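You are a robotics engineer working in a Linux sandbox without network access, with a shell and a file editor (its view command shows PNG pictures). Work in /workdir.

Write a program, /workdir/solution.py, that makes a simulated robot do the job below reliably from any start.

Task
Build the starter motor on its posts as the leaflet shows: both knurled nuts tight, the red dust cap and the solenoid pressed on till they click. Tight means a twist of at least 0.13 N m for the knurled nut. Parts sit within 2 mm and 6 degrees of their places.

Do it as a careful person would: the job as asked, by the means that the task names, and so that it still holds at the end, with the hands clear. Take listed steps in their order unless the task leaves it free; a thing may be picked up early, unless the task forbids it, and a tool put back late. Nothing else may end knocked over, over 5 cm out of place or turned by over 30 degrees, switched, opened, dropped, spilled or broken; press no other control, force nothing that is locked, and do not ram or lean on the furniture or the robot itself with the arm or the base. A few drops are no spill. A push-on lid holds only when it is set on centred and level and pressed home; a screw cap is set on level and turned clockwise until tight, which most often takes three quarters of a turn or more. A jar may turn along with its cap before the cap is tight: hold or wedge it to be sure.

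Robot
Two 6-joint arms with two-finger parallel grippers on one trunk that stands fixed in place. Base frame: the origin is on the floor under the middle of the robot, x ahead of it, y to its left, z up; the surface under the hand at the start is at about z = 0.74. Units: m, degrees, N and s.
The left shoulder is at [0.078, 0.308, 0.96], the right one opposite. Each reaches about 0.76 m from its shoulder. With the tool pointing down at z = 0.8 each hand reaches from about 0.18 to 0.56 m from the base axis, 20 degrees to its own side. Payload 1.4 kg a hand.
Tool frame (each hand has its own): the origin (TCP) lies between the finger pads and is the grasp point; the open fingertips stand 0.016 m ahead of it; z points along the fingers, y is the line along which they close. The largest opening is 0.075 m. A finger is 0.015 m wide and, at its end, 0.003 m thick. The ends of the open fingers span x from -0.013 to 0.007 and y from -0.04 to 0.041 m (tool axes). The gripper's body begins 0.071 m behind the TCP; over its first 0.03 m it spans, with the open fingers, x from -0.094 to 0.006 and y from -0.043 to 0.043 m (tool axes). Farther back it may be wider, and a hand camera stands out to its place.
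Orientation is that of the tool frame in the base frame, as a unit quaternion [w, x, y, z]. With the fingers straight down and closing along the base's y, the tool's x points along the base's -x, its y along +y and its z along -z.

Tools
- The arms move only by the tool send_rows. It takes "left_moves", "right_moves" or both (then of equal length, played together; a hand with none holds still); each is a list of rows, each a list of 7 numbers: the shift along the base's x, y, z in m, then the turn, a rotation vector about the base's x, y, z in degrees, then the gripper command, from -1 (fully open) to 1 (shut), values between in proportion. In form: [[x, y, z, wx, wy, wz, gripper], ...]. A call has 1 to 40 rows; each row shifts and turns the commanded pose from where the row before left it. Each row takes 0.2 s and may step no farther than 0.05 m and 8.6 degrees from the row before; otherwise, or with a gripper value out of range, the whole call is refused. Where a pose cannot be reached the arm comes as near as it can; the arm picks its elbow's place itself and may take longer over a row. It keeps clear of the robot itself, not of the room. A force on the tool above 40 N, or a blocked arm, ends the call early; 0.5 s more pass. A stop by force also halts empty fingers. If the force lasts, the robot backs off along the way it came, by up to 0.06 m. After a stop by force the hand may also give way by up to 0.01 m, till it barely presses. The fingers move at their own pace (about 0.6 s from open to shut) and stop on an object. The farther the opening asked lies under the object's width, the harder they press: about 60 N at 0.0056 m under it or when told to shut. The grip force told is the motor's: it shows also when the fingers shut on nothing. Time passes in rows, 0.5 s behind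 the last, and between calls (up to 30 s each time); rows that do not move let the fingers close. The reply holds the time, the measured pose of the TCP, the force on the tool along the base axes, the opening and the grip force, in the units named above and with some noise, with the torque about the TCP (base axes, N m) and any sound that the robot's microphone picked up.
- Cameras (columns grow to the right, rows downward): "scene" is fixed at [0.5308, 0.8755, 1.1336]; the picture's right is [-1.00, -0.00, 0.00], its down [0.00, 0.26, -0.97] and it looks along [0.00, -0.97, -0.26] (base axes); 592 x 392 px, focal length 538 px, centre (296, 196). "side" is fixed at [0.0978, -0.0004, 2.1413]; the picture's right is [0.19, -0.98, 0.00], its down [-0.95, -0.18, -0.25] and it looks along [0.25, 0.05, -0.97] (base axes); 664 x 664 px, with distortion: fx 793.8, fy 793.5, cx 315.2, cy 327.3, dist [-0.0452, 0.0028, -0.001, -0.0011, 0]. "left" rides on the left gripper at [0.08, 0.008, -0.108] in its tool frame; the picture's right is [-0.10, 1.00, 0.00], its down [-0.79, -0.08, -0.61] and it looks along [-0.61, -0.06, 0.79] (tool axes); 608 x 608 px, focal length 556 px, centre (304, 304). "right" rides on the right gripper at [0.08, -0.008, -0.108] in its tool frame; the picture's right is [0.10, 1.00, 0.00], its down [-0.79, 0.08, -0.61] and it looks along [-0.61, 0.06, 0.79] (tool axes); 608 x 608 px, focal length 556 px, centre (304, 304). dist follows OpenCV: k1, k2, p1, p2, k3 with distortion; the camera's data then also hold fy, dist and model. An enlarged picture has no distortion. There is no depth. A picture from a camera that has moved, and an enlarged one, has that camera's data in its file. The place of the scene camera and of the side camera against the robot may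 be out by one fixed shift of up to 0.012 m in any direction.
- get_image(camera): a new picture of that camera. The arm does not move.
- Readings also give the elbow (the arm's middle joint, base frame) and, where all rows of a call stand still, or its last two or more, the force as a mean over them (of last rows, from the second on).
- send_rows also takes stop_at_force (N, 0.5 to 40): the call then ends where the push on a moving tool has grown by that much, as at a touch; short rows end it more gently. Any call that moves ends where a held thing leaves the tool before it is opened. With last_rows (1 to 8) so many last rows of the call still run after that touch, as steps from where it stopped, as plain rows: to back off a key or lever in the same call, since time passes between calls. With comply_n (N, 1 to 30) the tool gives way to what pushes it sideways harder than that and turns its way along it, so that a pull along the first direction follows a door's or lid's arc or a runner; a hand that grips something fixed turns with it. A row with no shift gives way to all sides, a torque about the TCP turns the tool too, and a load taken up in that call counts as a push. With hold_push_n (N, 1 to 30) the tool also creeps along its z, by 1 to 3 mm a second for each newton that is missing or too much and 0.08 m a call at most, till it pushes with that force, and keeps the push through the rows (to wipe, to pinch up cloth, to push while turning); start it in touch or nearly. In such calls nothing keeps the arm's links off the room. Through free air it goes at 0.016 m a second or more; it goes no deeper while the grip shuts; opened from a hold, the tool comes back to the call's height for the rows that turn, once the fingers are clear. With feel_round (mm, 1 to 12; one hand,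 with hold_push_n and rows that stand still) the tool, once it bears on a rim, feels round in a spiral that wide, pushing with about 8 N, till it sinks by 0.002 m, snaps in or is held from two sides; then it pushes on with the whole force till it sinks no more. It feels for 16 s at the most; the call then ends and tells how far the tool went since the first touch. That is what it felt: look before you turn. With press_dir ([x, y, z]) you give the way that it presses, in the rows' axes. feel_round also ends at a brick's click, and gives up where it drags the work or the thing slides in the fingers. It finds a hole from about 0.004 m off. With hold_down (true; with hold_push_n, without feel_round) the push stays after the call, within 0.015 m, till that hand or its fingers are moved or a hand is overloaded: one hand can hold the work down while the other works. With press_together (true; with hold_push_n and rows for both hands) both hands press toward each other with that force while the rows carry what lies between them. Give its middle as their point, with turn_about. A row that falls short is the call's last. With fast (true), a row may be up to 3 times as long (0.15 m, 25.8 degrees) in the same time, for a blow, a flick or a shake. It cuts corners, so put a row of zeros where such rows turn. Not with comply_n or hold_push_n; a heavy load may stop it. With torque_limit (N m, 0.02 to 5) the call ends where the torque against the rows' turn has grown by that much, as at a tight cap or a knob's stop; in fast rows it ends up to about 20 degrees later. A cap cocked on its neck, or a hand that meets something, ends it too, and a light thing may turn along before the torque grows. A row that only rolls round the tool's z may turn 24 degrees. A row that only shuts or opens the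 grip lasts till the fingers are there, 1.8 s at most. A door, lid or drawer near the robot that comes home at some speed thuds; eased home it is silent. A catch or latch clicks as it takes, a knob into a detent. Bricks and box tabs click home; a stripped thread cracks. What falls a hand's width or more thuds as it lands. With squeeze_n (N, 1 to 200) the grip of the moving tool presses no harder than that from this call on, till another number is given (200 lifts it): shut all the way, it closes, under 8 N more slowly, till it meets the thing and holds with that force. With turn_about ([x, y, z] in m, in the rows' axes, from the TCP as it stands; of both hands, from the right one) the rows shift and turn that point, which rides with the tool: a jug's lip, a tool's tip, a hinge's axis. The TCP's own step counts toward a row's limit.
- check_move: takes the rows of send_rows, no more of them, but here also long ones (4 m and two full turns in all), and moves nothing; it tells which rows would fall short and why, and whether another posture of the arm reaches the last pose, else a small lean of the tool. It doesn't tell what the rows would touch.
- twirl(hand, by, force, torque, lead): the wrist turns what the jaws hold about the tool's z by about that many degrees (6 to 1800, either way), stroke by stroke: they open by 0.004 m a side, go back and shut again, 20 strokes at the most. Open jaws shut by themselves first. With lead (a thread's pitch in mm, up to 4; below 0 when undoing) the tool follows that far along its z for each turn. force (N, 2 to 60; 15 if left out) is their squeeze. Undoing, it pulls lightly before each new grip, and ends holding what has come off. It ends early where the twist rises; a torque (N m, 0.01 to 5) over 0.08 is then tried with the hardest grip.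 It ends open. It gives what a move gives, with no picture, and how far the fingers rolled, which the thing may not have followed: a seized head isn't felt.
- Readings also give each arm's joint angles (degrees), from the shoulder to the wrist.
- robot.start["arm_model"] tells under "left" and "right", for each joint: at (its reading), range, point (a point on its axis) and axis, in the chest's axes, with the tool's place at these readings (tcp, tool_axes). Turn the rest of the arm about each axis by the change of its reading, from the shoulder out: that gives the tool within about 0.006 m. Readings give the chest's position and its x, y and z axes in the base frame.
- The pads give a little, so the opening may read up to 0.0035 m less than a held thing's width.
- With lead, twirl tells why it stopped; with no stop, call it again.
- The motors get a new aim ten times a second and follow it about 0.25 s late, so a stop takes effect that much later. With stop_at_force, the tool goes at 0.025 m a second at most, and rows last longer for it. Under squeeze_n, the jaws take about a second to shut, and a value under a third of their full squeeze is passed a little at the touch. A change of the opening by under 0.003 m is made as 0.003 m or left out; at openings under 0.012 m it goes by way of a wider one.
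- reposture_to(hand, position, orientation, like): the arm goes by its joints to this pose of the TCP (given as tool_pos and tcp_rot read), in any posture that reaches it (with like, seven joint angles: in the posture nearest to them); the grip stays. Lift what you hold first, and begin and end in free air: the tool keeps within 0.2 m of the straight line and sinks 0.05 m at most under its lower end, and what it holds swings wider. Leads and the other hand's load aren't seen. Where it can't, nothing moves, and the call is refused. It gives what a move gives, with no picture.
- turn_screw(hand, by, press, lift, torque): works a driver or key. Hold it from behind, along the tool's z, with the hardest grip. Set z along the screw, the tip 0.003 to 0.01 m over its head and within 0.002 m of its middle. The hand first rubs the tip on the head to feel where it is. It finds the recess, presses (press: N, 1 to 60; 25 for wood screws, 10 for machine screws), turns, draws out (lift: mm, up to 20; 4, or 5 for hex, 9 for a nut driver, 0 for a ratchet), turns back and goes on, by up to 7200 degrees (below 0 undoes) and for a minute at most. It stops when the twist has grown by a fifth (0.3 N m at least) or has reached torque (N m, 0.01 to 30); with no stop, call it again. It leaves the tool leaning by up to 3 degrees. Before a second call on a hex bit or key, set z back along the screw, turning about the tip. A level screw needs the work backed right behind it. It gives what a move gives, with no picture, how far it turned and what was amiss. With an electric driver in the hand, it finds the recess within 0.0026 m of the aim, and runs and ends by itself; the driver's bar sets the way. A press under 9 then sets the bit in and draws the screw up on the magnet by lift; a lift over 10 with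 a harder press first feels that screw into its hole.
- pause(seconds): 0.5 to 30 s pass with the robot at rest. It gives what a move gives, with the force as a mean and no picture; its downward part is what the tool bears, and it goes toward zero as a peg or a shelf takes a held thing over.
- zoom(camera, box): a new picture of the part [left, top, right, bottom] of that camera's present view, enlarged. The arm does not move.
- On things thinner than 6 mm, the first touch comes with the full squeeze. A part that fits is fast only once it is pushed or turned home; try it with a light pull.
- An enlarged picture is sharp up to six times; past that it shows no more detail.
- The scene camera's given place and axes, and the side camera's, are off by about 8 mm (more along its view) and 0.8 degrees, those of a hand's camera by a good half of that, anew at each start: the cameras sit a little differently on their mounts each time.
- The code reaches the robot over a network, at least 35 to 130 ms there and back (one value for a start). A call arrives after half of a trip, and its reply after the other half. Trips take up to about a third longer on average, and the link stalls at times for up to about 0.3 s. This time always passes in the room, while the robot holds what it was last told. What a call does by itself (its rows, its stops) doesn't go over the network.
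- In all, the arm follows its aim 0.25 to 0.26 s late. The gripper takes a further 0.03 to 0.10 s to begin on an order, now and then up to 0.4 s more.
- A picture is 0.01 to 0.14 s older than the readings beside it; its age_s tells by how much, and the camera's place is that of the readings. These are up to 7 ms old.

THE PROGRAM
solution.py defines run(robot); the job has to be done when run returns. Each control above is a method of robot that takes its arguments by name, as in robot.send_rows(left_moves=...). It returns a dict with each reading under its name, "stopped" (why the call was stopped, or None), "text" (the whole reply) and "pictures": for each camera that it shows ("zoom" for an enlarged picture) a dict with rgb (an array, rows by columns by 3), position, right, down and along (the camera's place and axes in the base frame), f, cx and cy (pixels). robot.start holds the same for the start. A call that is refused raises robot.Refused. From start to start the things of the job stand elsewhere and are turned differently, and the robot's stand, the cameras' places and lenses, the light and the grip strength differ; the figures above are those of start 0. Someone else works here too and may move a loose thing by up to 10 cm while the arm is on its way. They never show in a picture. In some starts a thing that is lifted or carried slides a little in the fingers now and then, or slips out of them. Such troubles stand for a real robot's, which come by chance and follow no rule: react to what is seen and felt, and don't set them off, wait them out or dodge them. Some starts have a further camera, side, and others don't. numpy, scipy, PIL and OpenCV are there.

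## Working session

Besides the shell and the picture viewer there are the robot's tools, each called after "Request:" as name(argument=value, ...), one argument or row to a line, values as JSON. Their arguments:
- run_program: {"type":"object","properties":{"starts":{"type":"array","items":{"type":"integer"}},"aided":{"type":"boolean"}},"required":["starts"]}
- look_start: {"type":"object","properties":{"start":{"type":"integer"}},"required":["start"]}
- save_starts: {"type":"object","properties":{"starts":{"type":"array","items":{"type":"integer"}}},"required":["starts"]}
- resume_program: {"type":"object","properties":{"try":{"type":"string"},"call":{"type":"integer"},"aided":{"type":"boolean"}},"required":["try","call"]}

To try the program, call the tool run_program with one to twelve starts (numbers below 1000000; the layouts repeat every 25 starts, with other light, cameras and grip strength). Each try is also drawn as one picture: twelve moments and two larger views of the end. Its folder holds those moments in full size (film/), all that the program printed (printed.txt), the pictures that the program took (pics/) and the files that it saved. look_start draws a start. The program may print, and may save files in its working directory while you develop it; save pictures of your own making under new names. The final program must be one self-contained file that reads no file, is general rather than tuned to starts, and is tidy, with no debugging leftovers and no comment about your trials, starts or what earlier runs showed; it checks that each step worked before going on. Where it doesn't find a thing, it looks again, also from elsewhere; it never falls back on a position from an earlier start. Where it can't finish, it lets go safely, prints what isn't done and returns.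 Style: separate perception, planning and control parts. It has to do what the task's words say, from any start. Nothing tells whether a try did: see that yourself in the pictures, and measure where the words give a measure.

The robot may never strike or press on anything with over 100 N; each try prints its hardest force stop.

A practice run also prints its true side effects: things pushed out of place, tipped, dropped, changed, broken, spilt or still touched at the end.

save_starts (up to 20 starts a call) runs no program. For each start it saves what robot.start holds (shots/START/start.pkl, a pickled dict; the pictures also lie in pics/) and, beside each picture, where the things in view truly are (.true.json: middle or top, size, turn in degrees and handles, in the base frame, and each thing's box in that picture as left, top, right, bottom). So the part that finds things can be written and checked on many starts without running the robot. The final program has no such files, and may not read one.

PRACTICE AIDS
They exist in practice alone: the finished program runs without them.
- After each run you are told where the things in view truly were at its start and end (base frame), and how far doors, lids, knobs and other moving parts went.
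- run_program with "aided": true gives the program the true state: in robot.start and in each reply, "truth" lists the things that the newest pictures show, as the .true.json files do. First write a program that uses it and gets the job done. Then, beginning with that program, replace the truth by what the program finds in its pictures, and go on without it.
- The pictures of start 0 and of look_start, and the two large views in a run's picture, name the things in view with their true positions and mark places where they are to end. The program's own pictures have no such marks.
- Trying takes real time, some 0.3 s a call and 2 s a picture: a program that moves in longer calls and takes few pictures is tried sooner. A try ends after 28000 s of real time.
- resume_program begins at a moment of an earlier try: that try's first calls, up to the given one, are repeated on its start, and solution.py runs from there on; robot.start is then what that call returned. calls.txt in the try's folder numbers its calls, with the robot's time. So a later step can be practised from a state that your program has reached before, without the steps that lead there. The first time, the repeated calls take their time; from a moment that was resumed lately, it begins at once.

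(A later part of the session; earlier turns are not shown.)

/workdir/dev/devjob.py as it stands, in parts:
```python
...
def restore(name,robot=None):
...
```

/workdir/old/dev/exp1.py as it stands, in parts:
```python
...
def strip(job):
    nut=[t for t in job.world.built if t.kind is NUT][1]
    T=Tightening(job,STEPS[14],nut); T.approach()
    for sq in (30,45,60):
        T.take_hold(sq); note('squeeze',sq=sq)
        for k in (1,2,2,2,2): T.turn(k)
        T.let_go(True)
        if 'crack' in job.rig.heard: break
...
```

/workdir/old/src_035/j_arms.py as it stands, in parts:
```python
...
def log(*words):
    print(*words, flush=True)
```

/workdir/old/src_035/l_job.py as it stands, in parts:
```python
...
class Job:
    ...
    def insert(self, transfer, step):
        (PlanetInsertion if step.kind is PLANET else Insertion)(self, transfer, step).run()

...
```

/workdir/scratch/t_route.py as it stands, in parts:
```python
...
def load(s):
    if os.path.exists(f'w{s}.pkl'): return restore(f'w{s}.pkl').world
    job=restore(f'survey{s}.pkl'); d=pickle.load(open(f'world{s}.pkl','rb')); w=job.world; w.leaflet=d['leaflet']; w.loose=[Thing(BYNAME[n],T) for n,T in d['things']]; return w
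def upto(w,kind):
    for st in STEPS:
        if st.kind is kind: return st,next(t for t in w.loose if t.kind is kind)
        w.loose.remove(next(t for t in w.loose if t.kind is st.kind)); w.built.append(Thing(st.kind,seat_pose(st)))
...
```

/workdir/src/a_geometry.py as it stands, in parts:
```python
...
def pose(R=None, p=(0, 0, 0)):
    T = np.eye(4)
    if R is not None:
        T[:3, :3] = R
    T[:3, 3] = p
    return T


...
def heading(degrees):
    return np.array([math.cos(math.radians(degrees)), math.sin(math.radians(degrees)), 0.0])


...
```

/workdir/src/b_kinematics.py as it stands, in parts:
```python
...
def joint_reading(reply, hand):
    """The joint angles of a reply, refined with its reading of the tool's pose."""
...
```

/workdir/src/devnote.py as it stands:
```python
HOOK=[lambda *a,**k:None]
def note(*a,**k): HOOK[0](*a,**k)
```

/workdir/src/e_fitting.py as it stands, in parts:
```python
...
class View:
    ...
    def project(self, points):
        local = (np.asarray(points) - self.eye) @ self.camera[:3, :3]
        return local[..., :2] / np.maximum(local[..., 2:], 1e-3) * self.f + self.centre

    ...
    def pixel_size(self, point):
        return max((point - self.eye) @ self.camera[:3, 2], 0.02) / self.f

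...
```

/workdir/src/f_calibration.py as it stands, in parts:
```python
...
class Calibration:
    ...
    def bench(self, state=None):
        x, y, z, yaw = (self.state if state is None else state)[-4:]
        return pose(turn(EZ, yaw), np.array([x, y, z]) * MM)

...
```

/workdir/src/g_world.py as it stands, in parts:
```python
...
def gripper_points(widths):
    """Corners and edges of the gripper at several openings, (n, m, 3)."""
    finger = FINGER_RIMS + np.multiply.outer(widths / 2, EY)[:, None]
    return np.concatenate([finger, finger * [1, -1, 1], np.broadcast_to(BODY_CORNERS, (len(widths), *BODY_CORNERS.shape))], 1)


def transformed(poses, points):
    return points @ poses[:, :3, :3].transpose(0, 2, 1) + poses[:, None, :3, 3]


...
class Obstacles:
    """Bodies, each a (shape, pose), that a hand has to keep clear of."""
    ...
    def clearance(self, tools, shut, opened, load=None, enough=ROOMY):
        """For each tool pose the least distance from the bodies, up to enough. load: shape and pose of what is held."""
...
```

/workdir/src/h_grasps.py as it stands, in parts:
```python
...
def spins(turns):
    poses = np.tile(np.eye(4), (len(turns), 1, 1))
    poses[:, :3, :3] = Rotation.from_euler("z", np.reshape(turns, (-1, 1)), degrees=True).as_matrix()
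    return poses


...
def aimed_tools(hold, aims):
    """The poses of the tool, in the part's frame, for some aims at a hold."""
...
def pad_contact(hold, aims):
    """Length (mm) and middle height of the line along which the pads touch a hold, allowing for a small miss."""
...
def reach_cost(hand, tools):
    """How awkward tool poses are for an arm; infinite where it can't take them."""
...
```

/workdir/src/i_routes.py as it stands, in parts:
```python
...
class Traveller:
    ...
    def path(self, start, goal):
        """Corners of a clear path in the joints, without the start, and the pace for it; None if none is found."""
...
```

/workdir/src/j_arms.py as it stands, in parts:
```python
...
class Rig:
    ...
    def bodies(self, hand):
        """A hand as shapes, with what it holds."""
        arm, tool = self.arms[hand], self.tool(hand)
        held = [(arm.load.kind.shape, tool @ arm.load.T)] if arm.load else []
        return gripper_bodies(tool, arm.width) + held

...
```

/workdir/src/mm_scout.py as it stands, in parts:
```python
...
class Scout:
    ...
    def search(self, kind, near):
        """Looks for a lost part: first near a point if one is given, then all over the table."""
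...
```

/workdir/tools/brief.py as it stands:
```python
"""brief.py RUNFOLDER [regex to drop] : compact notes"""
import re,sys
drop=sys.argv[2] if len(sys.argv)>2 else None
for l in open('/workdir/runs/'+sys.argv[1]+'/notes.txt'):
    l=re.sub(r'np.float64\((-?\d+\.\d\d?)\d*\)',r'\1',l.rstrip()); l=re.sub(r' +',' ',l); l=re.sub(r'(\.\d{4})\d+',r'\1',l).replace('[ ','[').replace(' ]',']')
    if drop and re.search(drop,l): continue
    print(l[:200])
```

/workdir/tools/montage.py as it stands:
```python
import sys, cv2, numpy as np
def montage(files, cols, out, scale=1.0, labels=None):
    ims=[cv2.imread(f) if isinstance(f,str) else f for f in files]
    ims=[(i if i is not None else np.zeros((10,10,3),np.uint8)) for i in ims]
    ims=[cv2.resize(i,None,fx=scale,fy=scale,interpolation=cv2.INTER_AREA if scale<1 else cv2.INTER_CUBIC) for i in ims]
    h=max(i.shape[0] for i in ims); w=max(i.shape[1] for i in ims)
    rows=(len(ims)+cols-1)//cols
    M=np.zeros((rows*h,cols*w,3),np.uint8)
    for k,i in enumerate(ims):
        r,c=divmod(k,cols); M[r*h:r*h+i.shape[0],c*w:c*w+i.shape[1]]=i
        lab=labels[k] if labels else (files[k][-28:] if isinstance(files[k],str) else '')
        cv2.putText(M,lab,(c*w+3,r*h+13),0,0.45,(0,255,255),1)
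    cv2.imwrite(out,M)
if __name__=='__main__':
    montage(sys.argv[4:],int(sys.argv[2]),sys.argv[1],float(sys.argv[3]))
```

View /workdir/scratch/m.png

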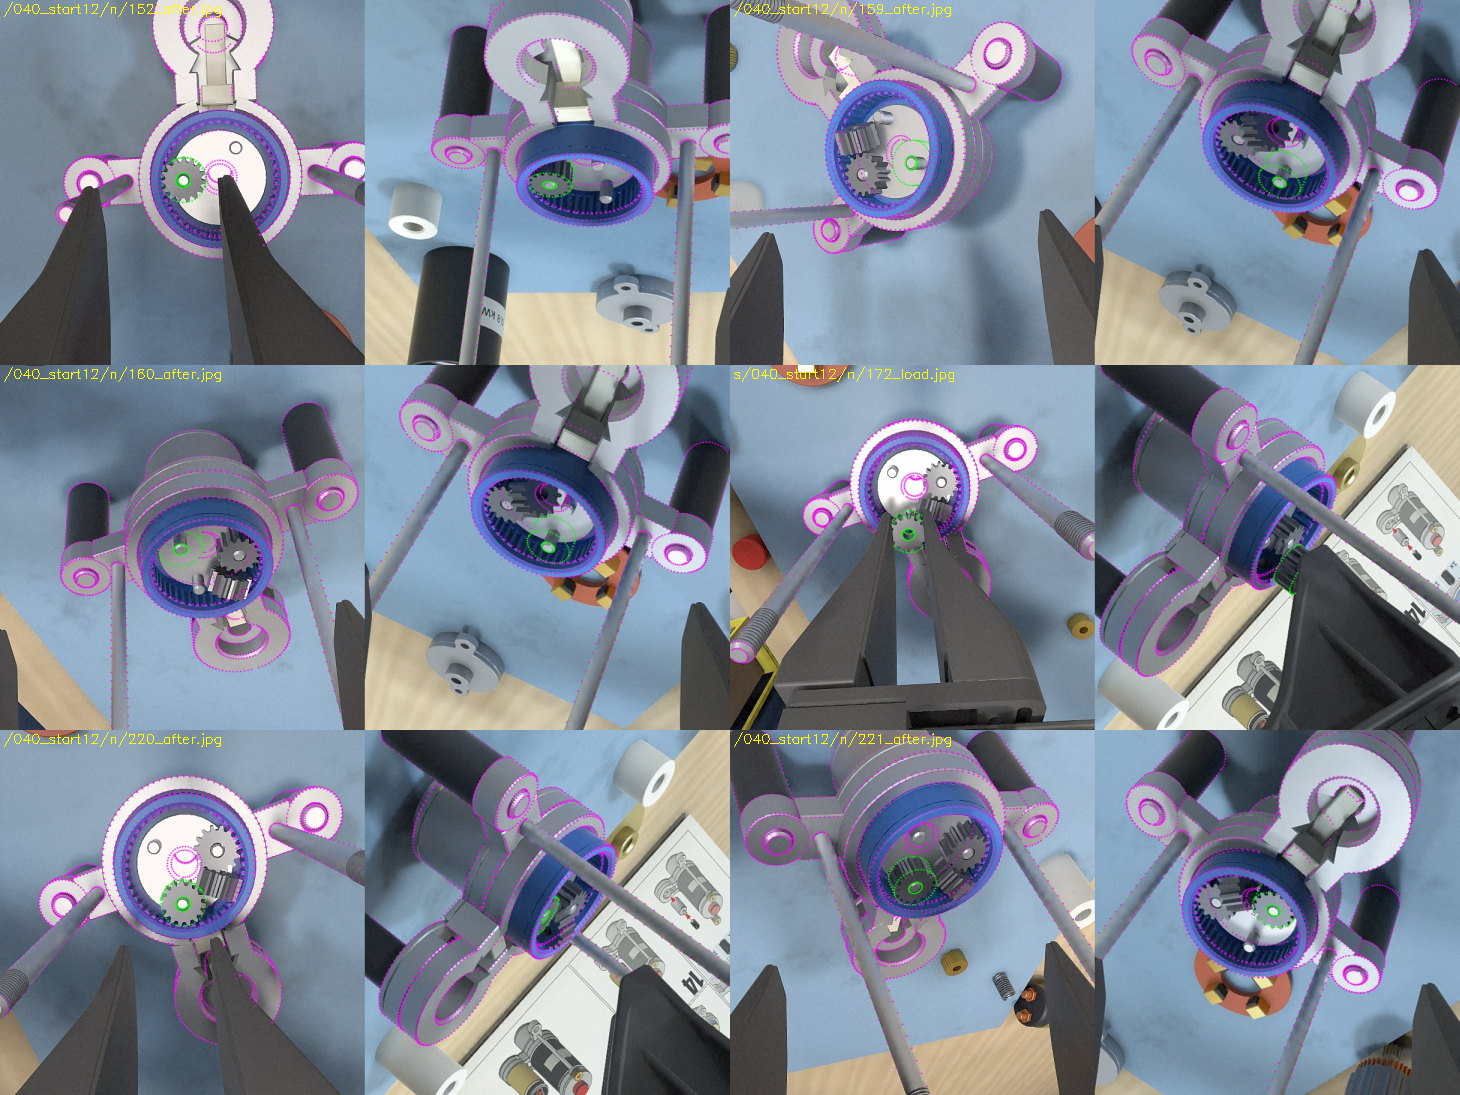

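View /workdir/scratch/m2.png

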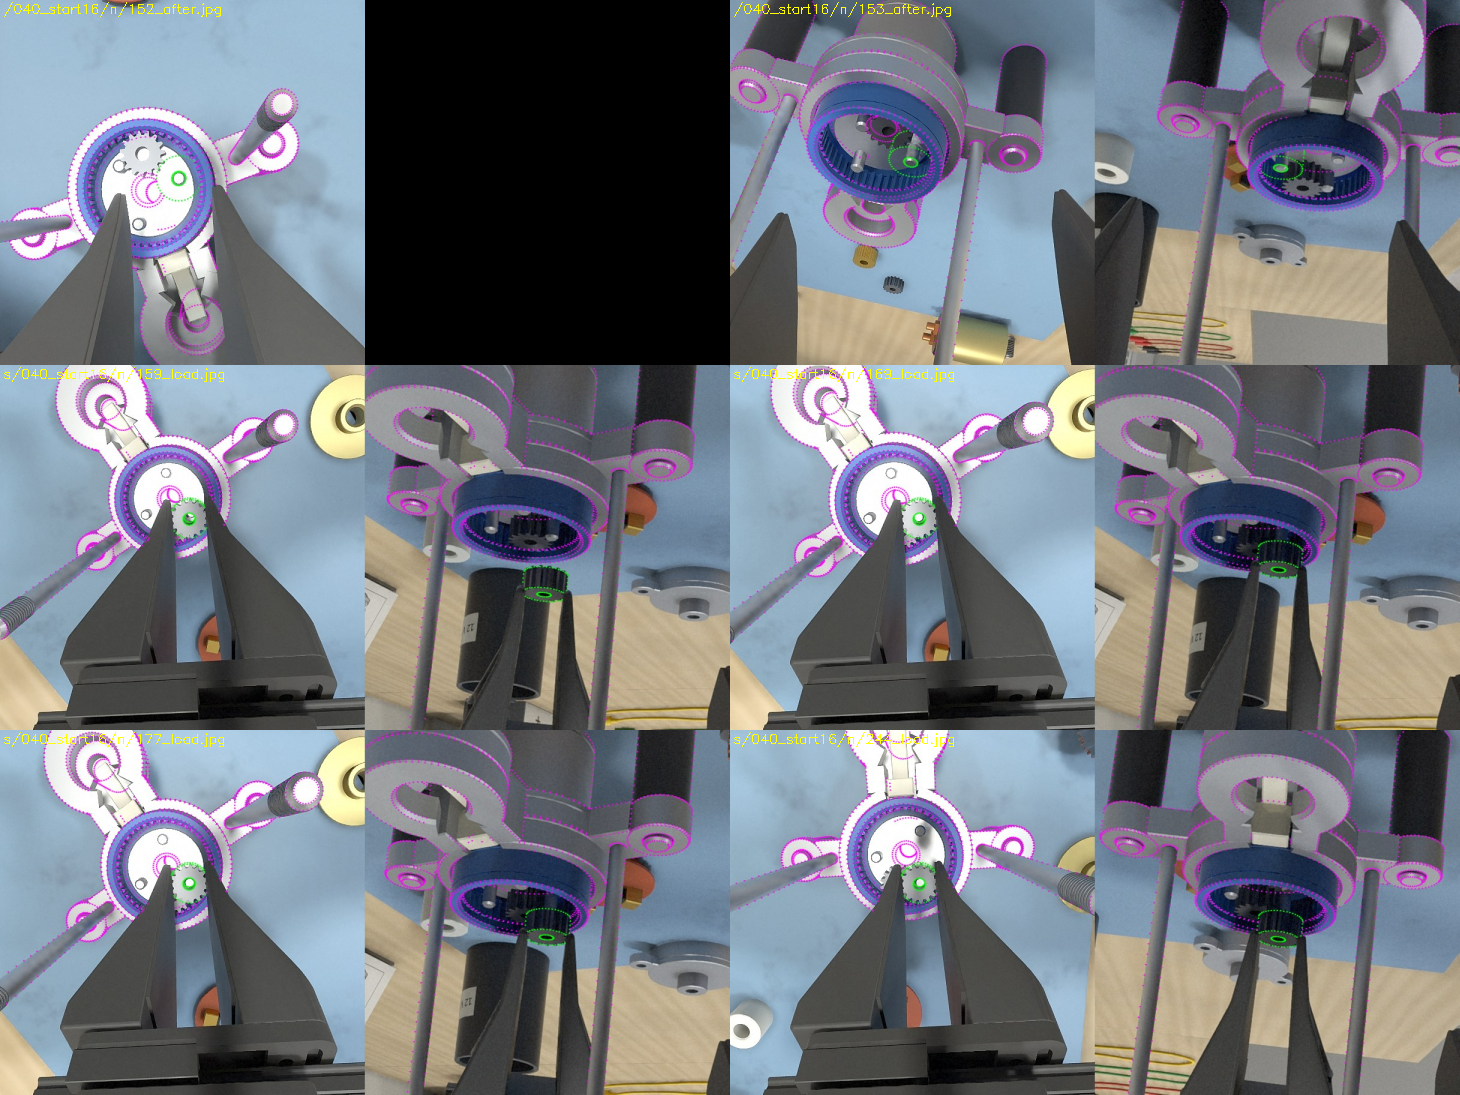

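```bash
cd /workdir; cat > scratch/t_drops.py <<'EOF'
import sys; sys.path.insert(0,'/workdir/dev')
import os; os.chdir('/workdir/scratch')
from devjob import *
for d in sorted(glob.glob('/workdir/runs/%s_start*'%sys.argv[1])):
    L=pickle.load(open(d+'/log.pkl','rb')); grip={}; prev=None
    b=restore(d+'/end.pkl').world.bench
    for e in L:
        rp=e['reply']
        if e['call']!='send_rows': continue
        for h in HANDS:
            rows=e['kw'].get(h+'_moves')
            if rows and 'squeeze_n' in e['kw'] and h not in grip: grip[h]=(rp['t'],rp[h+'_width'],np.array(rp[h+'_tool_pos']),e['n'],e['kw']['squeeze_n'])
            elif h in grip and rows and rows[-1][6]<0.99: grip.pop(h)
            elif h in grip and ('left the tool' in str(rp['stopped']) or rp[h+'_width']<grip[h][1]*.6):
                t0,w0,p0,n0,sq=grip.pop(h); p=np.array(rp[h+'_tool_pos'])
                print(d[-7:],'call',e['n'],'(+%d)'%(e['n']-n0),h,'t %.1f after %.1f (call from %.1f)'%(rp['t'],rp['t']-t0,prev['t']-t0),'sq',sq,'w %.1f -> %.1f -> %.1f'%(w0/MM,prev[h+'_width']/MM,rp[h+'_width']/MM),'moved',((p-p0)/MM).round(),'at',((p-b[:3,3])/MM).round(),'rows',rows and len(rows),str(rp['stopped'])[:60],rp.get('heard'))
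        prev=rp
EOF
python3 scratch/t_drops.py 040
```

```text
start11 call 154 (+2) left t 302.6 after 3.0 (call from 1.0) sq 40 w 36.2 -> 36.2 -> 0.0 moved [ 3. -1. 57.] at [110.   8. 128.] rows 5 stopped in row 5 (left hand): the held thing left the tool;  None
start12 call 285 (+3) left t 452.6 after 7.4 (call from 2.3) sq 25 w 13.8 -> 13.8 -> 0.0 moved [151. 150. 255.] at [ -5.   5. 268.] rows 24 stopped in row 17 (left hand): the held thing left the tool; thud
start20 call 418 (+4) right t 744.3 after 10.7 (call from 5.5) sq 60 w 42.3 -> 42.3 -> 0.0 moved [ 21.   6. 112.] at [ 230. -160.  168.] rows 40 stopped in row 5 (right hand): the held thing left the tool; None
start21 call 422 (+2) left t 780.2 after 3.5 (call from 1.4) sq 60 w 42.3 -> 42.3 -> 0.0 moved [ 9. -3. 76.] at [114. 122. 124.] rows 3 stopped in row 3 (left hand): the held thing left the tool;  None
start21 call 518 (+2) right t 930.0 after 3.9 (call from 1.1) sq 40 w 46.2 -> 46.2 -> 0.0 moved [ 1.  2. 38.] at [-26. 136.  65.] rows 3 stopped in row 3 (right hand): the held thing left the tool; None
start21 call 595 (+2) left t 1029.6 after 2.6 (call from 1.1) sq 40 w 18.7 -> 18.7 -> 0.0 moved [ 6. -1. 43.] at [-93. 307.  62.] rows 2 stopped in row 2 (left hand): the held thing left the tool;  None
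```

```bash
cd /workdir; python3 tools/brief.py 040_start16 | sed -n '/^131 /,/^152 /p' | cut -c1-140; python3 tools/brief.py 040_start19 | awk '/STEP s4/,0' | grep -v "there is no way" | grep -v " load \| miss miss\|housing\|board" | cut -c1-150 | head -70
```

```text
131 419.8 load score [0.53] n [88] anchors [0.79] moved [0.34 0.73 -0.06 -0.49 -0. 0.1]
132 419.8 miss miss [0.34 -2.09 -6.51 0.52 0.01 0.02] foot [0.45 1.25 83.51]
133 428.5 load score [0.48] n [88] anchors [0.78] moved [-0.01 -0.06 0.1 -0.63 0.12 0.03]
134 428.5 miss miss [-0.39 -0.43 0.84 1.21 -0.35 -0.32] foot [1.17 -0.42 76.16]
135 429.9 swing foot [-0.66 1.09 71.09] strain [-0.07 -0.21 0.17 -0.14 0.02 -0.06]
136 429.9 load score [0.49] n [89] anchors [0.75] moved [0.05 0.05 0.07 0.37 -0.01 -0.04]
137 429.9 miss miss [1.16 -2.15 1.14 0.05 -1.1 -0.29] foot [-0.62 1.57 70.86]
138 432.5 load score [0.47] n [85] anchors [0.77] moved [-0.09 -0.45 0.31 -3.16 0.77 0.03]
139 432.5 miss miss [0.48 0.64 0.52 3.75 -1.11 -1.76] foot [0.05 -1.22 71.48]
140 438.0 load score [0.31] n [73] anchors [0.76] moved [-0.12 -0.98 0.09 -2.22 0.48 0.1]
141 438.0 miss miss [0.36 -0.15 0.64 0.63 -0.07 -0.04] foot [0.16 -0.45 71.36]
142 439.4 swing foot [1.13 -0.17 70.71] strain [0.08 0.4 0.54 -0.35 0.01 0.36]
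143 440.5 swing foot [1.37 1.25 70.81] strain [-0.03 0.46 0.53 -0.56 -0.59 0.36]
144 440.5 tips tips 4.4775
145 440.5 load score [0.27] n [81] anchors [0.74] moved [-0.15 -1.07 -0. -0.74 -0.14 0.2]
146 441.9 load score [0.37] n [61] anchors [0.76] moved [-1.22 -3.08 -10.99 -0.23 0.2 -0.12]
147 441.9 miss miss [1.34 2.8 10.9 0.18 -0.4 0.6] foot [-0.82 -3.4 61.1]
148 447.2 load score [0.34] n [86] anchors [0.76] moved [0.49 1.39 0.01 0.32 -0.18 0.08]
149 447.2 miss miss [0.19 0.18 0.27 -0.78 0.06 0.68] foot [0.33 -0.77 71.73]
150 448.6 swing foot [-0.53 -0.58 69.05] strain [-0.07 0.24 0.37 -0.06 0.09 -0.07]
151 449.6 swing foot [-1.69 0.07 67.13] strain [-0.1 0.13 0.22 -0.05 0.17 0.04]
152 452.1 after score [0.6] n [85] moved [-0.22 0.51 -0.12 1.79 0.78 -0.04] anchors [0.76] paint 0.27
STEP s4 call 191 t 374 real 799 in calls 414 cpu 117 MB 382
118 373.7 == kind planet gear hand right cost 2.7 tilt 50.0 lift 0.0 direct False
119 388.3 locate score [0.75] n [103] moved [-0.34 -0.36 0.18 0.37 -3.32 -0.08] paint 0.84
120 391.1 at grip miss [-0.11 -0.32 -0.64 -0.38 0.28 0.02]
121 392.9 shut width 0.015 miss [-0.61 -0.08 -1.02 -0.38 0.4 0.05]
122 410.5 set over 0.9407 strain [0.13 0.3 0.04 0.51 0.1 0.01]
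123 412.7 == kind planet gear hand left cost 4.5 tilt -25.0 lift 0.01 direct True
124 427.0 locate score [0.72] n [113] moved [-1.12 2.26 0.06 0.33 0.63 -0.01] paint 0.81
125 430.8 touch before 0.3875 error 0.2232 strain [-0.06 0.42 0.68 -1.03 0.02 0.11]
126 435.4 at grip miss [-0.7 0.33 0.12 -0.12 0.4 -0.09]
127 437.3 shut width 0.0136 miss [-1.18 0.4 -1.42 -0.18 0.3 -0.08]
132 458.4 swing foot [-1.43 0.1 72.74] strain [0.05 0.26 -0.26 0.24 0.25 0.5]
137 462.7 swing foot [-0.22 -0.09 69.54] strain [-0.02 0.35 -0.47 0.24 0.28 -0.01]
138 463.7 swing foot [-0.55 0.02 68.18] strain [-0.08 0.28 -0.46 0.24 0.26 -0.07]
139 467.6 after score [0.54 0.68] n [106 84] moved [-0.26 0.15 0.13 -0.33 -0.01 -0.42] anchors [0.73 0.76] paint 0.74
STEP s5 call 244 t 468 real 953 in calls 540 cpu 135 MB 382
140 467.6 == kind planet gear hand right cost 2.8 tilt 50.0 lift 0.0 direct False
141 482.2 locate score [0.82] n [103] moved [0.98 0.88 0.57 -0.87 0.39 0.03] paint 0.73
142 486.0 at grip miss [0.62 -1.11 0.28 -0.17 -0.06 0.03]
143 488.0 shut width 0.0139 miss [0.75 -0.03 1.28 0.03 -0.26 0.15]
144 497.5 set over 0.9322 strain [0.06 0.52 -0.05 0.18 -0.19 -0.01]
145 499.8 == kind planet gear hand left cost 3.7 tilt -15.0 lift 0.01 direct True
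146 511.5 locate score [0.69] n [111] moved [-2.04 0.76 0.02 0.26 0.88 -0.] paint 0.79
147 515.5 touch before 0.3690 error 0.1643 strain [-0.03 0.33 0.86 -1.28 0.07 -0.08]
148 519.8 at grip miss [0.12 -0.09 -0.09 -0.24 -0.07 -0.09]
149 521.8 shut width 0.0146 miss [0.05 0.05 -0.09 -0.16 -0.07 -0.08]
154 542.0 swing foot [-0.19 0.54 70.95] strain [0.02 -0.11 -0.05 0.08 0.06 0.1]
159 548.9 swing foot [-0.61 0.28 69.27] strain [-0.03 0.2 -0. 0.04 -0.06 -0.12]
160 549.9 swing foot [-0.49 0.24 69.29] strain [0.03 0.29 0.05 0.01 -0.06 -0.09]
161 550.9 swing foot [-0.52 -0.21 68.85] strain [0. 0.32 0.05 0.09 0.03 -0.13]
162 553.1 after score [0.66 0.72] n [103 77] moved [0.29 -0.2 0.13 -0.04 0.12 0.07] anchors [0.74 0.76] paint 0.8
STEP s6 call 303 t 553 real 1097 in calls 665 cpu 147 MB 382
163 553.1 == kind planet gear hand right cost 2.8 tilt 0.0 lift 0.0 direct False
164 564.0 locate score [0.71] n [108] moved [-0.64 -0.17 0.09 -0.93 0.51 0.] paint 0.88
165 566.8 at grip miss [0.49 -0.86 -0.8 -0.34 -0.47 0.32]
166 569.3 shut width 0.0139 miss [1.09 -0.11 -0.77 -0.2 -0.63 0.34]
167 590.1 set over 0.3052 strain [-0.16 0.68 -0.23 -0.11 -0.24 -0.07]
168 592.3 == kind planet gear hand left cost 3.6 tilt -10.0 lift 0.01 direct True
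169 609.1 locate score [0.68] n [112] moved [-0.44 0.11 0.1 0.94 0.15 0.01] paint 0.88
170 612.9 touch before -0.3008 error -0.5231 strain [-0.01 0.42 0.72 -0.26 -0.12 -0.04]
171 620.8 at grip miss [-0.71 -0.61 0.33 -0.67 -0.54 -0.29]
172 622.6 shut width 0.0146 miss [-2.19 1.67 0.88 -0.15 -0.12 -0.44]
179 646.0 swing foot [-0.45 -0.38 75.6] strain [0.05 0.09 0.41 -0.39 0.12 0.16]
180 647.0 swing foot [0.07 -1.32 74.04] strain [0.01 0.47 0.2 0.1 0.13 0.15]
181 647.0 tips tips 3.9909
186 653.8 swing foot [-0.38 0.77 73.93] strain [0.04 0.25 0.01 0.2 0.21 0.09]
187 654.8 swing foot [-1.22 1.52 72.54] strain [0.04 0.38 -0.3 0.31 0.21 0.09]
194 665.2 swing foot [0.06 -0.46 70.44] strain [0.06 0.22 0.13 -0.2 -0.13 -0.05]
195 666.2 swing foot [0.44 -0.81 70.27] strain [0.06 0.44 0.1 -0.05 -0.13 -0.08]
196 667.7 swing foot [0.45 -0.75 70.05] strain [0.07 0.48 0.32 -0.2 -0.13 -0.16]
197 667.7 tips tips 3.9080
201 669.4 tips tips 2.9232
203 672.9 after score [0.4 0.71] n [89 104] moved [1.83 5.26 12.29 -17.12 0.06 -0.11] anchors [0.77 0.78] paint 0.49
204 679.5 stopped text ["left hand out of reach, approached as far as the arm can: row 1 (row 1: the arm can't take that pose from this posture; short
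205 679.5 TROUBLE trouble a move was cut short
206 723.0 candidate kind planet gear merit 0.45 credit 0.79 at [216.73 -481.13 749.12] score [0.79] n [103]
207 723.0 candidate kind planet gear merit 0.27 credit 0.54 at [423.93 -15.55 756.51] score [0.54] n [67]
208 723.0 candidate kind planet gear merit 0.26 credit 0.45 at [727.12 -205.32 749.12] score [0.72 0.17] n [103 104]
209 723.0 found missing [] doubtful []
210 723.0 found missing [] doubtful []
211 723.0 found missing [] doubtful []
FOUND planet gear 0.79 [217 -481 749] t90
212 723.0 == kind planet gear hand right cost 3.9 tilt -100.0 lift 0.0 direct False
213 734.0 stopped text ['stopped in row 10 (right hand): the arm was blocked (forearm on something outside); the commanded pose is now the measured on
214 734.0 TROUBLE trouble a move was cut short
215 734.0 == kind planet gear hand right cost 4.2 tilt 60.0 lift 0.0 direct False
216 744.7 locate score [0.05] n [103] moved [0.74 -0.64 -0.01 0.09 -0.05 -0.24] paint 0.85
217 744.7 TROUBLE trouble the planet gear is not where it was
218 764.8 candidate kind planet gear merit 0.26 credit 0.47 at [217.65 -489.6 748.96] score [0.81 0.12 0.49] n [103 104 54]
219 764.8 candidate kind planet gear merit 0.17 credit 0.28 at [223.08 -492.31 748.86] score [0.57 0.15 0.21] n [66 104 68]
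```

```bash
cd /workdir; cat > tools/crop.py <<'EOF'
"""crop.py out cols size RUN:N[:k] ... : raw crops of noted views round the first shape"""
import sys; sys.path.insert(0,'/workdir/dev')
import os; out=os.path.abspath(sys.argv[1]); os.chdir('/workdir/scratch')
from devjob import *
cols,mm=int(sys.argv[2]),float(sys.argv[3]); ims=[]; S=1400//cols
for a in sys.argv[4:]:
    r,n,*k=a.split(':'); d=pickle.load(open('/workdir/runs/%s/n/%03d.pkl'%(r,int(n)),'rb'))
    for i,v in enumerate(d['views']):
        if k and int(k[0])!=i: continue
        p=d['shapes'][0][i][:3,3]+EZ*.004; u=v.project(p); h=mm*MM/v.pixel_size(p)
        im=cv2.warpAffine(v.rgb,np.array([[S/2/h,0,S/2-u[0]*S/2/h],[0,S/2/h,S/2-u[1]*S/2/h]]),(S,S),flags=cv2.INTER_CUBIC)
        im=(255*(im[:,:,::-1]/255.)**.7).astype(np.uint8).copy(); cv2.putText(im,'%s %s'%(r[-7:],n),(3,14),0,.5,(0,255,255)); ims.append(im)
while len(ims)%cols: ims.append(np.zeros_like(ims[0]))
cv2.imwrite(out,np.vstack([np.hstack(ims[i:i+cols]) for i in range(0,len(ims),cols)]))
EOF
python3 tools/crop.py scratch/m.png 4 28 040_start16:{131,136,145,148,152} 040_start17:{117,120,122}
```

```text
(no output)
```

View /workdir/scratch/m.png

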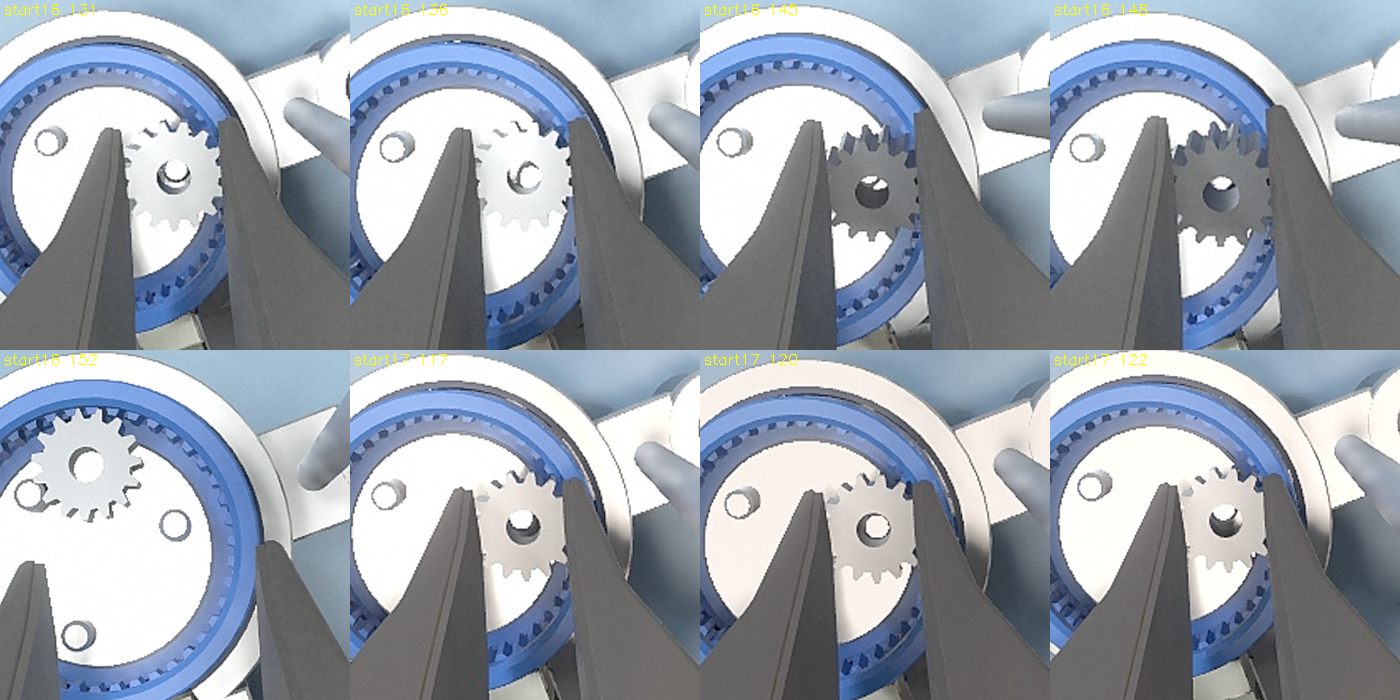

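```bash
cd /workdir; grep -n "def joint_reading" -A22 src/*.py | cut -d- -f3- | head -40; cat > scratch/t_swing.py <<'EOF'
import sys; sys.path.insert(0,'/workdir/dev')
import os; os.chdir('/workdir/scratch')
from devjob import *
R=[]
for d in sorted(glob.glob('/workdir/runs/040_start*')):
    L=[e for e in pickle.load(open(d+'/log.pkl','rb')) if e['call']=='send_rows']
    for a,b in zip(L,L[1:]):
        for h in HANDS:
            if h+'_moves' not in b['kw']: continue
            aim0,way0=a['aims'][h]; aim1,way1=b['aims'][h]; da=aim1-aim0
            if abs(da[1])>.1 and np.abs(np.delete(da,1)).max()<1e-6:
                q0,q1=joint_reading(a['reply'],h),joint_reading(b['reply'],h)
                R.append(np.r_[da[1],q1-q0,aim0-q0,way0,a['reply'][h+'_width']/MM,aim1[1]-q1[1],len(b['kw'][h+'_moves'])])
R=np.array(R); np.save('swings.npy',R); print(R.shape)
free=(R[:,20]<.6)&(R[:,2]>.25)
for name,sel in (('planet',free&(R[:,19]<15.5)&(R[:,19]>13)),('all',free)):
    X=R[sel]; print(name,len(X),'da',X[:,0].mean(),'rows',X[:,21].mean()); print(' dq mean',X[:,1:7].mean(0),'sd',X[:,1:7].std(0),'share moved',(np.abs(X[:,1:7])>.12).mean(0))
    for j in (0,2,3,4,5):
        e=X[:,7+j]; dq=X[:,1+j]; print('  j',j,'lag sd %.2f'%e.std(),'slope %.2f'%np.polyfit(e,dq,1)[0],'corr %.2f'%np.corrcoef(e,dq)[0,1],' by lag:',' '.join('%.2f:%.2f±%.2f'%(lo,dq[(e>=lo)&(e<lo+.25)].mean(),dq[(e>=lo)&(e<lo+.25)].std()) for lo in np.arange(-.75,.7,.25) if ((e>=lo)&(e<lo+.25)).sum()>2))
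EOF
python3 scratch/t_swing.py
```

```text
src/b_kinematics.py:82:def joint_reading(reply, hand):
    """The joint angles of a reply, refined with its reading of the tool's pose."""
    q, read = np.delete(np.array(reply[hand + "_joint angles"], float), 2), tool_reading(reply, hand)
    tool = arm_chain(hand, q, AS_READ)[0]
    weights = np.repeat([1 / (0.1 * MM), 1 / 1e-3], 3)
    miss = np.r_[read[:3, 3] - tool[:3, 3], rotvec(read[:3, :3] @ tool[:3, :3].T)] * weights
    rates = jacobian(hand, q, apply(ARM_STANDS[hand], tool[:3, 3])) * weights[:, None]
    return q + np.linalg.solve(rates.T @ rates + np.eye(6) / 0.04 ** 2, rates.T @ miss)
(599, 22)
planet 29 da 1.1844802246679083 rows 2.0
 dq mean [ 0.03  0.64 -0.1   0.07 -0.05  0.01] sd [0.08 0.28 0.22 0.28 0.12 0.14] share moved [0.1  1.   0.28 0.62 0.17 0.31]
  j 0 lag sd 0.20 slope 0.13 corr 0.33  by lag: -0.50:0.00±0.09 -0.25:0.02±0.07 0.00:0.05±0.08
  j 2 lag sd 0.35 slope 0.28 corr 0.45  by lag: -0.25:-0.14±0.25 0.00:-0.06±0.10 0.25:-0.05±0.15
  j 3 lag sd 0.29 slope 0.40 corr 0.41  by lag: -0.25:-0.03±0.28 0.00:0.08±0.19 0.25:0.29±0.32
  j 4 lag sd 0.34 slope 0.16 corr 0.45  by lag: -0.50:-0.15±0.13 -0.25:-0.09±0.13 0.25:0.02±0.07 0.50:-0.09±0.10
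  j 5 lag sd 0.32 slope 0.21 corr 0.49  by lag: -0.75:-0.09±0.23 -0.50:0.00±0.06 -0.25:-0.02±0.10 0.00:0.10±0.13
all 97 da 1.1272520348874133 rows 2.0
 dq mean [ 0.02  0.69 -0.03 -0.06 -0.01  0.01] sd [0.09 0.31 0.22 0.32 0.12 0.12] share moved [0.14 1.   0.35 0.62 0.19 0.27]
  j 0 lag sd 0.23 slope 0.08 corr 0.21  by lag: -0.50:-0.01±0.08 -0.25:0.01±0.07 0.00:0.04±0.11 0.25:0.01±0.07
  j 2 lag sd 0.48 slope 0.18 corr 0.40  by lag: -0.75:-0.40±0.20 -0.50:-0.31±0.24 -0.25:-0.04±0.20 0.00:-0.01±0.15 0.25:-0.05±0.19 0.50:-0.03±0.26
  j 3 lag sd 0.56 slope 0.25 corr 0.44  by lag: -0.75:-0.15±0.50 -0.50:0.01±0.19 -0.25:-0.05±0.25 0.00:0.00±0.22 0.25:0.17±0.29 0.50:0.03±0.30
  j 4 lag sd 0.34 slope 0.13 corr 0.36  by lag: -0.75:-0.05±0.12 -0.50:-0.07±0.11 -0.25:-0.02±0.11 0.00:-0.03±0.10 0.25:0.04±0.10 0.50:-0.02±0.14
  j 5 lag sd 0.35 slope 0.16 corr 0.45  by lag: -0.75:-0.08±0.17 -0.50:-0.04±0.10 -0.25:-0.03±0.09 0.00:0.05±0.11 0.25:0.10±0.11 0.50:0.08±0.09
```

```bash
cd /workdir; cat > tools/planets.py <<'EOF'
import re,sys,glob
for d in sorted(glob.glob('/workdir/runs/%s_start*'%sys.argv[1])):
    on=False; out=''
    for l in open(d+'/notes.txt'):
        n=[float(x) for x in re.findall(r'-?\d+\.\d*',l)]
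        if ' == ' in l:
            on='planet gear' in l and 'True' in l
            if on: out+='\n'+d[-7:]+' '+re.search(r'hand (\w)',l)[1]+' t'+re.search(r'tilt (\S+)',l)[1]+': '; first=True
        elif on and ' shut ' in l: out+='w%.1f '%(n[1]*1000)
        elif on and ' load ' in l and first: out+='cams%d '%len(re.search(r'score \[(.*?)\]',l)[1].split()); first=False
        elif on and ' swing ' in l: out+='(%.1f %.1f %.1f)'%tuple(n[1:4])
        elif on and ' tips ' in l: out+='T%.1f '%n[1]
        elif on and ' miss miss' in l: out+='.'
        elif on and ' after ' in l: out+=' AFTER '+re.search(r'score (\[.*?\])',l)[1]
        elif on and 'TROUBLE' in l: out+=' !'+l.split('trouble')[1].strip()[-18:]
    if d[-2:] not in sys.argv[2:]: print(out[1:])
EOF
python3 tools/planets.py 040 16 12 13 22 18 19 17
```

```text
start11 r t-30.0: w0.0  !ed the planet gear
start11 r t-30.0: w14.6 cams2 ..(-0.7 0.2 71.8)..(-0.7 -0.3 68.7) AFTER [0.57 0.71]
start11 l t-20.0: w14.6 cams2 ..(0.1 0.7 71.4)..(1.1 -0.1 70.9)(1.1 -0.0 70.8)T5.2 ..(0.7 -1.0 70.1)(-0.6 -1.5 67.0) AFTER [0.59 0.65]
start11 r t-25.0: w13.8 cams2 ..(0.7 0.5 74.4)(-0.0 0.2 71.8).(-0.5 -0.0 70.0)(-0.5 0.0 70.0)T6.6 ...(0.0 -0.2 70.4)(-0.6 -0.4 69.4)(-0.4 -0.3 69.4)T6.6 ...(-0.7 0.6 69.9)(-0.5 0.6 68.9) AFTER [0.54 0.67]
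start20 r t-35.0: w14.8 cams2 ..(-1.6 -0.1 71.9)...(-1.2 0.8 69.6)(-1.1 0.8 69.7)(-1.1 0.9 69.6)(-1.0 1.1 69.4)T6.2 ...(0.7 0.2 70.9)(0.5 0.4 69.3)(0.5 0.5 69.2) AFTER [0.59 0.69]
start20 l t-15.0: w14.5 cams2 ..(-1.1 1.1 73.3)(-1.2 1.1 73.0)..(0.1 0.1 69.3)(-0.1 -0.3 69.1) AFTER [0.59 0.66]
start20 l t-10.0: w13.9 cams2 ..(-0.3 0.8 70.0)..(-0.3 0.4 68.3) AFTER [0.54 0.65] AFTER [0.62 0.76]
start21 r t-35.0: w13.8 cams1 ..(-0.2 -0.5 68.3) AFTER [0.57]
start21 r t-10.0: w14.5 cams2 ..(-0.0 0.5 71.6).(-0.8 -0.6 66.8) AFTER [0.63 0.63]
start21 r t-25.0: w14.0 cams2 ..(-1.0 -0.8 71.1)..(0.3 -0.1 69.5)(-1.3 -0.2 68.8) AFTER [0.53 0.72]
start23 l t-25.0: w13.7 cams1 ...(-0.9 1.8 72.3)..(-0.3 -0.1 68.2) AFTER [0.6]
start23 l t-15.0: w13.9 cams2 ..(0.8 0.4 72.2).(-0.7 -0.2 69.2)(-1.0 0.0 68.0) AFTER [0.54 0.66]
start23 r t-25.0: w13.9 cams2 ..(-0.2 -0.3 73.1)(-0.2 -0.3 73.1)(-0.8 0.1 72.2)...(-0.5 -0.0 70.6)(-0.7 -0.2 69.4)T5.9 ..(0.7 0.9 71.0)T6.0 ..(-0.2 -0.1 70.6)T5.9 ...(0.2 -0.6 70.9)(0.6 -0.1 69.5)T5.9 ..(-1.3 0.2 69.8)T5.9 ..(0.8 -0.1 69.9)(1.2 0.1 69.6)(0.5 0.1 69.1) AFTER [0.44 0.75]
_start8 r t-30.0: w13.7 cams2 ..(-1.6 -0.7 72.8)...(0.8 0.8 72.0)(0.7 0.8 71.9)T4.2 ..(1.1 0.9 71.5)(1.1 1.1 71.5)T4.6 ..(-0.6 1.3 71.1)(-0.5 1.4 71.0)T4.1 ..(0.2 0.1 71.0)(0.2 0.4 70.5)(0.3 0.3 70.5)T4.0  AFTER [0.65 0.66]
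_start8 l t-25.0:  !s not where it was
_start8 l t-25.0: w13.7 cams2 ..(0.8 -1.4 73.5)(-1.6 -0.6 69.1)...(0.7 0.4 70.9)T5.8 ...(-1.0 -0.0 68.8) AFTER [0.53 0.72]
_start8 r t-25.0: w14.4 cams2 ...(-1.4 -1.2 71.2)...(-1.1 -1.0 70.3)(-1.0 -1.0 70.0)T5.7 ..(-0.8 -0.7 69.8)T5.4 ..(-0.1 1.0 69.8)(-0.1 1.0 69.8)(0.3 1.2 69.8)(-0.1 1.6 69.8)T5.4 ..(0.8 -0.5 70.6)T5.5 ..(-0.8 -0.4 70.8)(-0.9 -0.5 70.2)T5.5 ..(0.3 -0.0 69.0) AFTER [0.55 0.7 ]
```

```bash
cd /workdir; cat > scratch/t_pl.py <<'EOF'
from t_route import *
for s in (5,3,7):
    w=load(s); st,th=upto(w,PLANET); w.loose=[]; w.built=w.built[:3]; ob=Obstacles(w.bodies()); hold=PLANET.holds[0]
    print(s,(w.bench[:2,3]/MM).round())
    aims=np.array(list(itertools.product([0],range(-50,51,5),[-4.8,-2.5,0,2.5,4.6],[0],[5.5,4.5,3.5])),float)
    tools=aimed_tools(hold,aims); L,_=pad_contact(hold,aims)
    low=transformed(tools,gripper_points(np.full(len(tools),.02)))[...,2].min(1)
    ok=(low>.8*MM)&(L>=1.2); aims,tools,L=aims[ok],tools[ok],L[ok]
    for ang in (0,15,30,45,60,90,120,150,180,240,270):
        out=[]
        for foot in (68,66):
            seat=w.bench@pose(p=np.r_[heading(ang)[:2]*PIN_CIRCLE,foot]*MM); best=[]
            for yaw in range(0,360,10):
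                T=seat@spins([yaw])[0]@tools; c=np.minimum(*(reach_cost(h,T) for h in HANDS)); k=np.flatnonzero(c<1.5)
                if len(k):
                    r=ob.clearance(T[k],.015,.0185,enough=2*MM)
                    best+=[(L[i],round(x/MM,1),yaw,*aims[i,[1,2,4]],round(c[i],1)) for i,x in zip(k,r) if x>.7*MM]
            out.append('%d: n %d %s'%(foot,len(best),np.array(max(best)) if best else ''))
        print('  pin',ang,*out,flush=True)
EOF
cd scratch; time python3 t_pl.py
```

```text
5 [436.   2.]
  pin 0 68: n 0  66: n 0 
  pin 15 68: n 0  66: n 0 
  pin 30 68: n 0  66: n 0 
  pin 45 68: n 1 [  1.5   1.2  50.  -30.   -4.8   5.5   1. ] 66: n 0 
  pin 60 68: n 12 [  3.    1.3  60.  -20.   -4.8   4.5   0.2] 66: n 0 
  pin 90 68: n 53 [  3.5   2.  270.   35.    4.6   3.5   0.1] 66: n 13 [  3.5   0.7 270.   35.    4.6   3.5   0.1]
  pin 120 68: n 35 [  3.    0.9 290.  -40.   -2.5   3.5   0.3] 66: n 1 [  1.5   0.7 290.  -30.    2.5   5.5   0.3]
  pin 150 68: n 0  66: n 0 
  pin 180 68: n 0  66: n 0 
  pin 240 68: n 35 [  3.    0.9  70.  -40.   -2.5   3.5   0.3] 66: n 1 [  1.5   0.7  70.  -30.    2.5   5.5   0.3]
  pin 270 68: n 53 [ 3.5  2.  90.  35.   4.6  3.5  0.1] 66: n 13 [ 3.5  0.7 90.  35.   4.6  3.5  0.1]
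3 [432. 152.]
  pin 0 68: n 0  66: n 0 
  pin 15 68: n 0  66: n 0 
  pin 30 68: n 0  66: n 0 
  pin 45 68: n 11 [  2.    1.3 240.  -40.   -4.8   4.5   0.2] 66: n 0 
  pin 60 68: n 48 [  3.    1.3  60.  -20.   -4.8   4.5   0.2] 66: n 1 [  1.5   0.7 250.  -30.    2.5   5.5   0.2]
  pin 90 68: n 112 [ 4.   1.6 90.  -5.  -4.8  3.5  0.2] 66: n 34 [  3.5   0.7 270.   35.    4.6   3.5   0.2]
  pin 120 68: n 16 [  3.    0.7 280.  -25.    0.    4.5   0.3] 66: n 1 [  1.5   0.7 290.  -30.    2.5   5.5   1.4]
  pin 150 68: n 0  66: n 0 
  pin 180 68: n 0  66: n 0 
  pin 240 68: n 48 [  3.    1.3 240.  -20.   -4.8   4.5   0.2] 66: n 1 [  1.5   0.7  70.  -30.    2.5   5.5   0.2]
  pin 270 68: n 135 [  4.    1.6 270.   -5.   -4.8   3.5   0.1] 66: n 41 [ 3.5  0.7 90.  35.   4.6  3.5  0.1]
7 [383.   6.]
  pin 0 68: n 0  66: n 0 
  pin 15 68: n 0  66: n 0 
  pin 30 68: n 0  66: n 0 
  pin 45 68: n 3 [  1.5   1.2  50.  -30.   -4.8   5.5   0.2] 66: n 0 
  pin 60 68: n 12 [  3.    1.3  60.  -20.   -4.8   4.5   0.2] 66: n 0 
  pin 90 68: n 61 [ 4.   1.6 90.  -5.  -4.8  3.5  0.7] 66: n 15 [  3.5   0.7 270.   35.    4.6   3.5   0.1]
  pin 120 68: n 42 [  3.    1.3 120.  -20.   -4.8   4.5   0.3] 66: n 1 [  1.5   0.7 290.  -30.    2.5   5.5   0.3]
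  pin 150 68: n 0  66: n 0 
  pin 180 68: n 0  66: n 0 
  pin 240 68: n 45 [  3.    1.3 240.  -20.   -4.8   4.5   0.2] 66: n 1 [  1.5   0.7  70.  -30.    2.5   5.5   0.3]
  pin 270 68: n 65 [  4.    1.6 270.   -5.   -4.8   3.5   0.1] 66: n 16 [ 3.5  0.7 90.  35.   4.6  3.5  0.1]
real	0m26.916s
user	0m22.227s
sys	0m1.761s
```

```bash
cd /workdir; python3 tools/brief.py 040_start19 | sed -n '/^192 /,/^205 /p' | cut -c1-150; python3 tools/crop.py scratch/m.png 4 28 040_start19:{173,192,198,199,202,203}
```

```text
192 663.7 load score [0.67 0.85] n [79 69] anchors [0.76 0.77] moved [-0.02 -0.03 -0.02 -0.31 0.01 -0.02]
193 663.7 miss miss [-0.05 -0. -0.05 -0.4 0.32 -1.09] foot [0.65 -0.62 72.59]
194 665.2 swing foot [0.06 -0.46 70.44] strain [0.06 0.22 0.13 -0.2 -0.13 -0.05]
195 666.2 swing foot [0.44 -0.81 70.27] strain [0.06 0.44 0.1 -0.05 -0.13 -0.08]
196 667.7 swing foot [0.45 -0.75 70.05] strain [0.07 0.48 0.32 -0.2 -0.13 -0.16]
197 667.7 tips tips 3.9080
198 667.7 load score [0.37 0.9] n [79 59] anchors [0.76 0.77] moved [-0.2 -0.96 1.08 -4. 0.31 -0.24]
199 669.4 load score [0.39 0.79] n [79 82] anchors [0.78 0.76] moved [-0. -0.06 0.01 -1.48 -0.03 -0.01]
200 669.4 miss miss [0.21 -0.1 -0.97 2.23 0.53 -0.] foot [0.38 -0.53 73.51]
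201 669.4 tips tips 2.9232
202 669.4 load score [0.4 0.8] n [79 82] anchors [0.78 0.76] moved [-0.02 -0.01 0.01 -0.37 -0.02 -0.]
203 672.9 after score [0.4 0.71] n [89 104] moved [1.83 5.26 12.29 -17.12 0.06 -0.11] anchors [0.77 0.78] paint 0.49
204 679.5 stopped text ["left hand out of reach, approached as far as the arm can: row 1 (row 1: the arm can't take that pose from this posture; short
205 679.5 TROUBLE trouble a move was cut short
```

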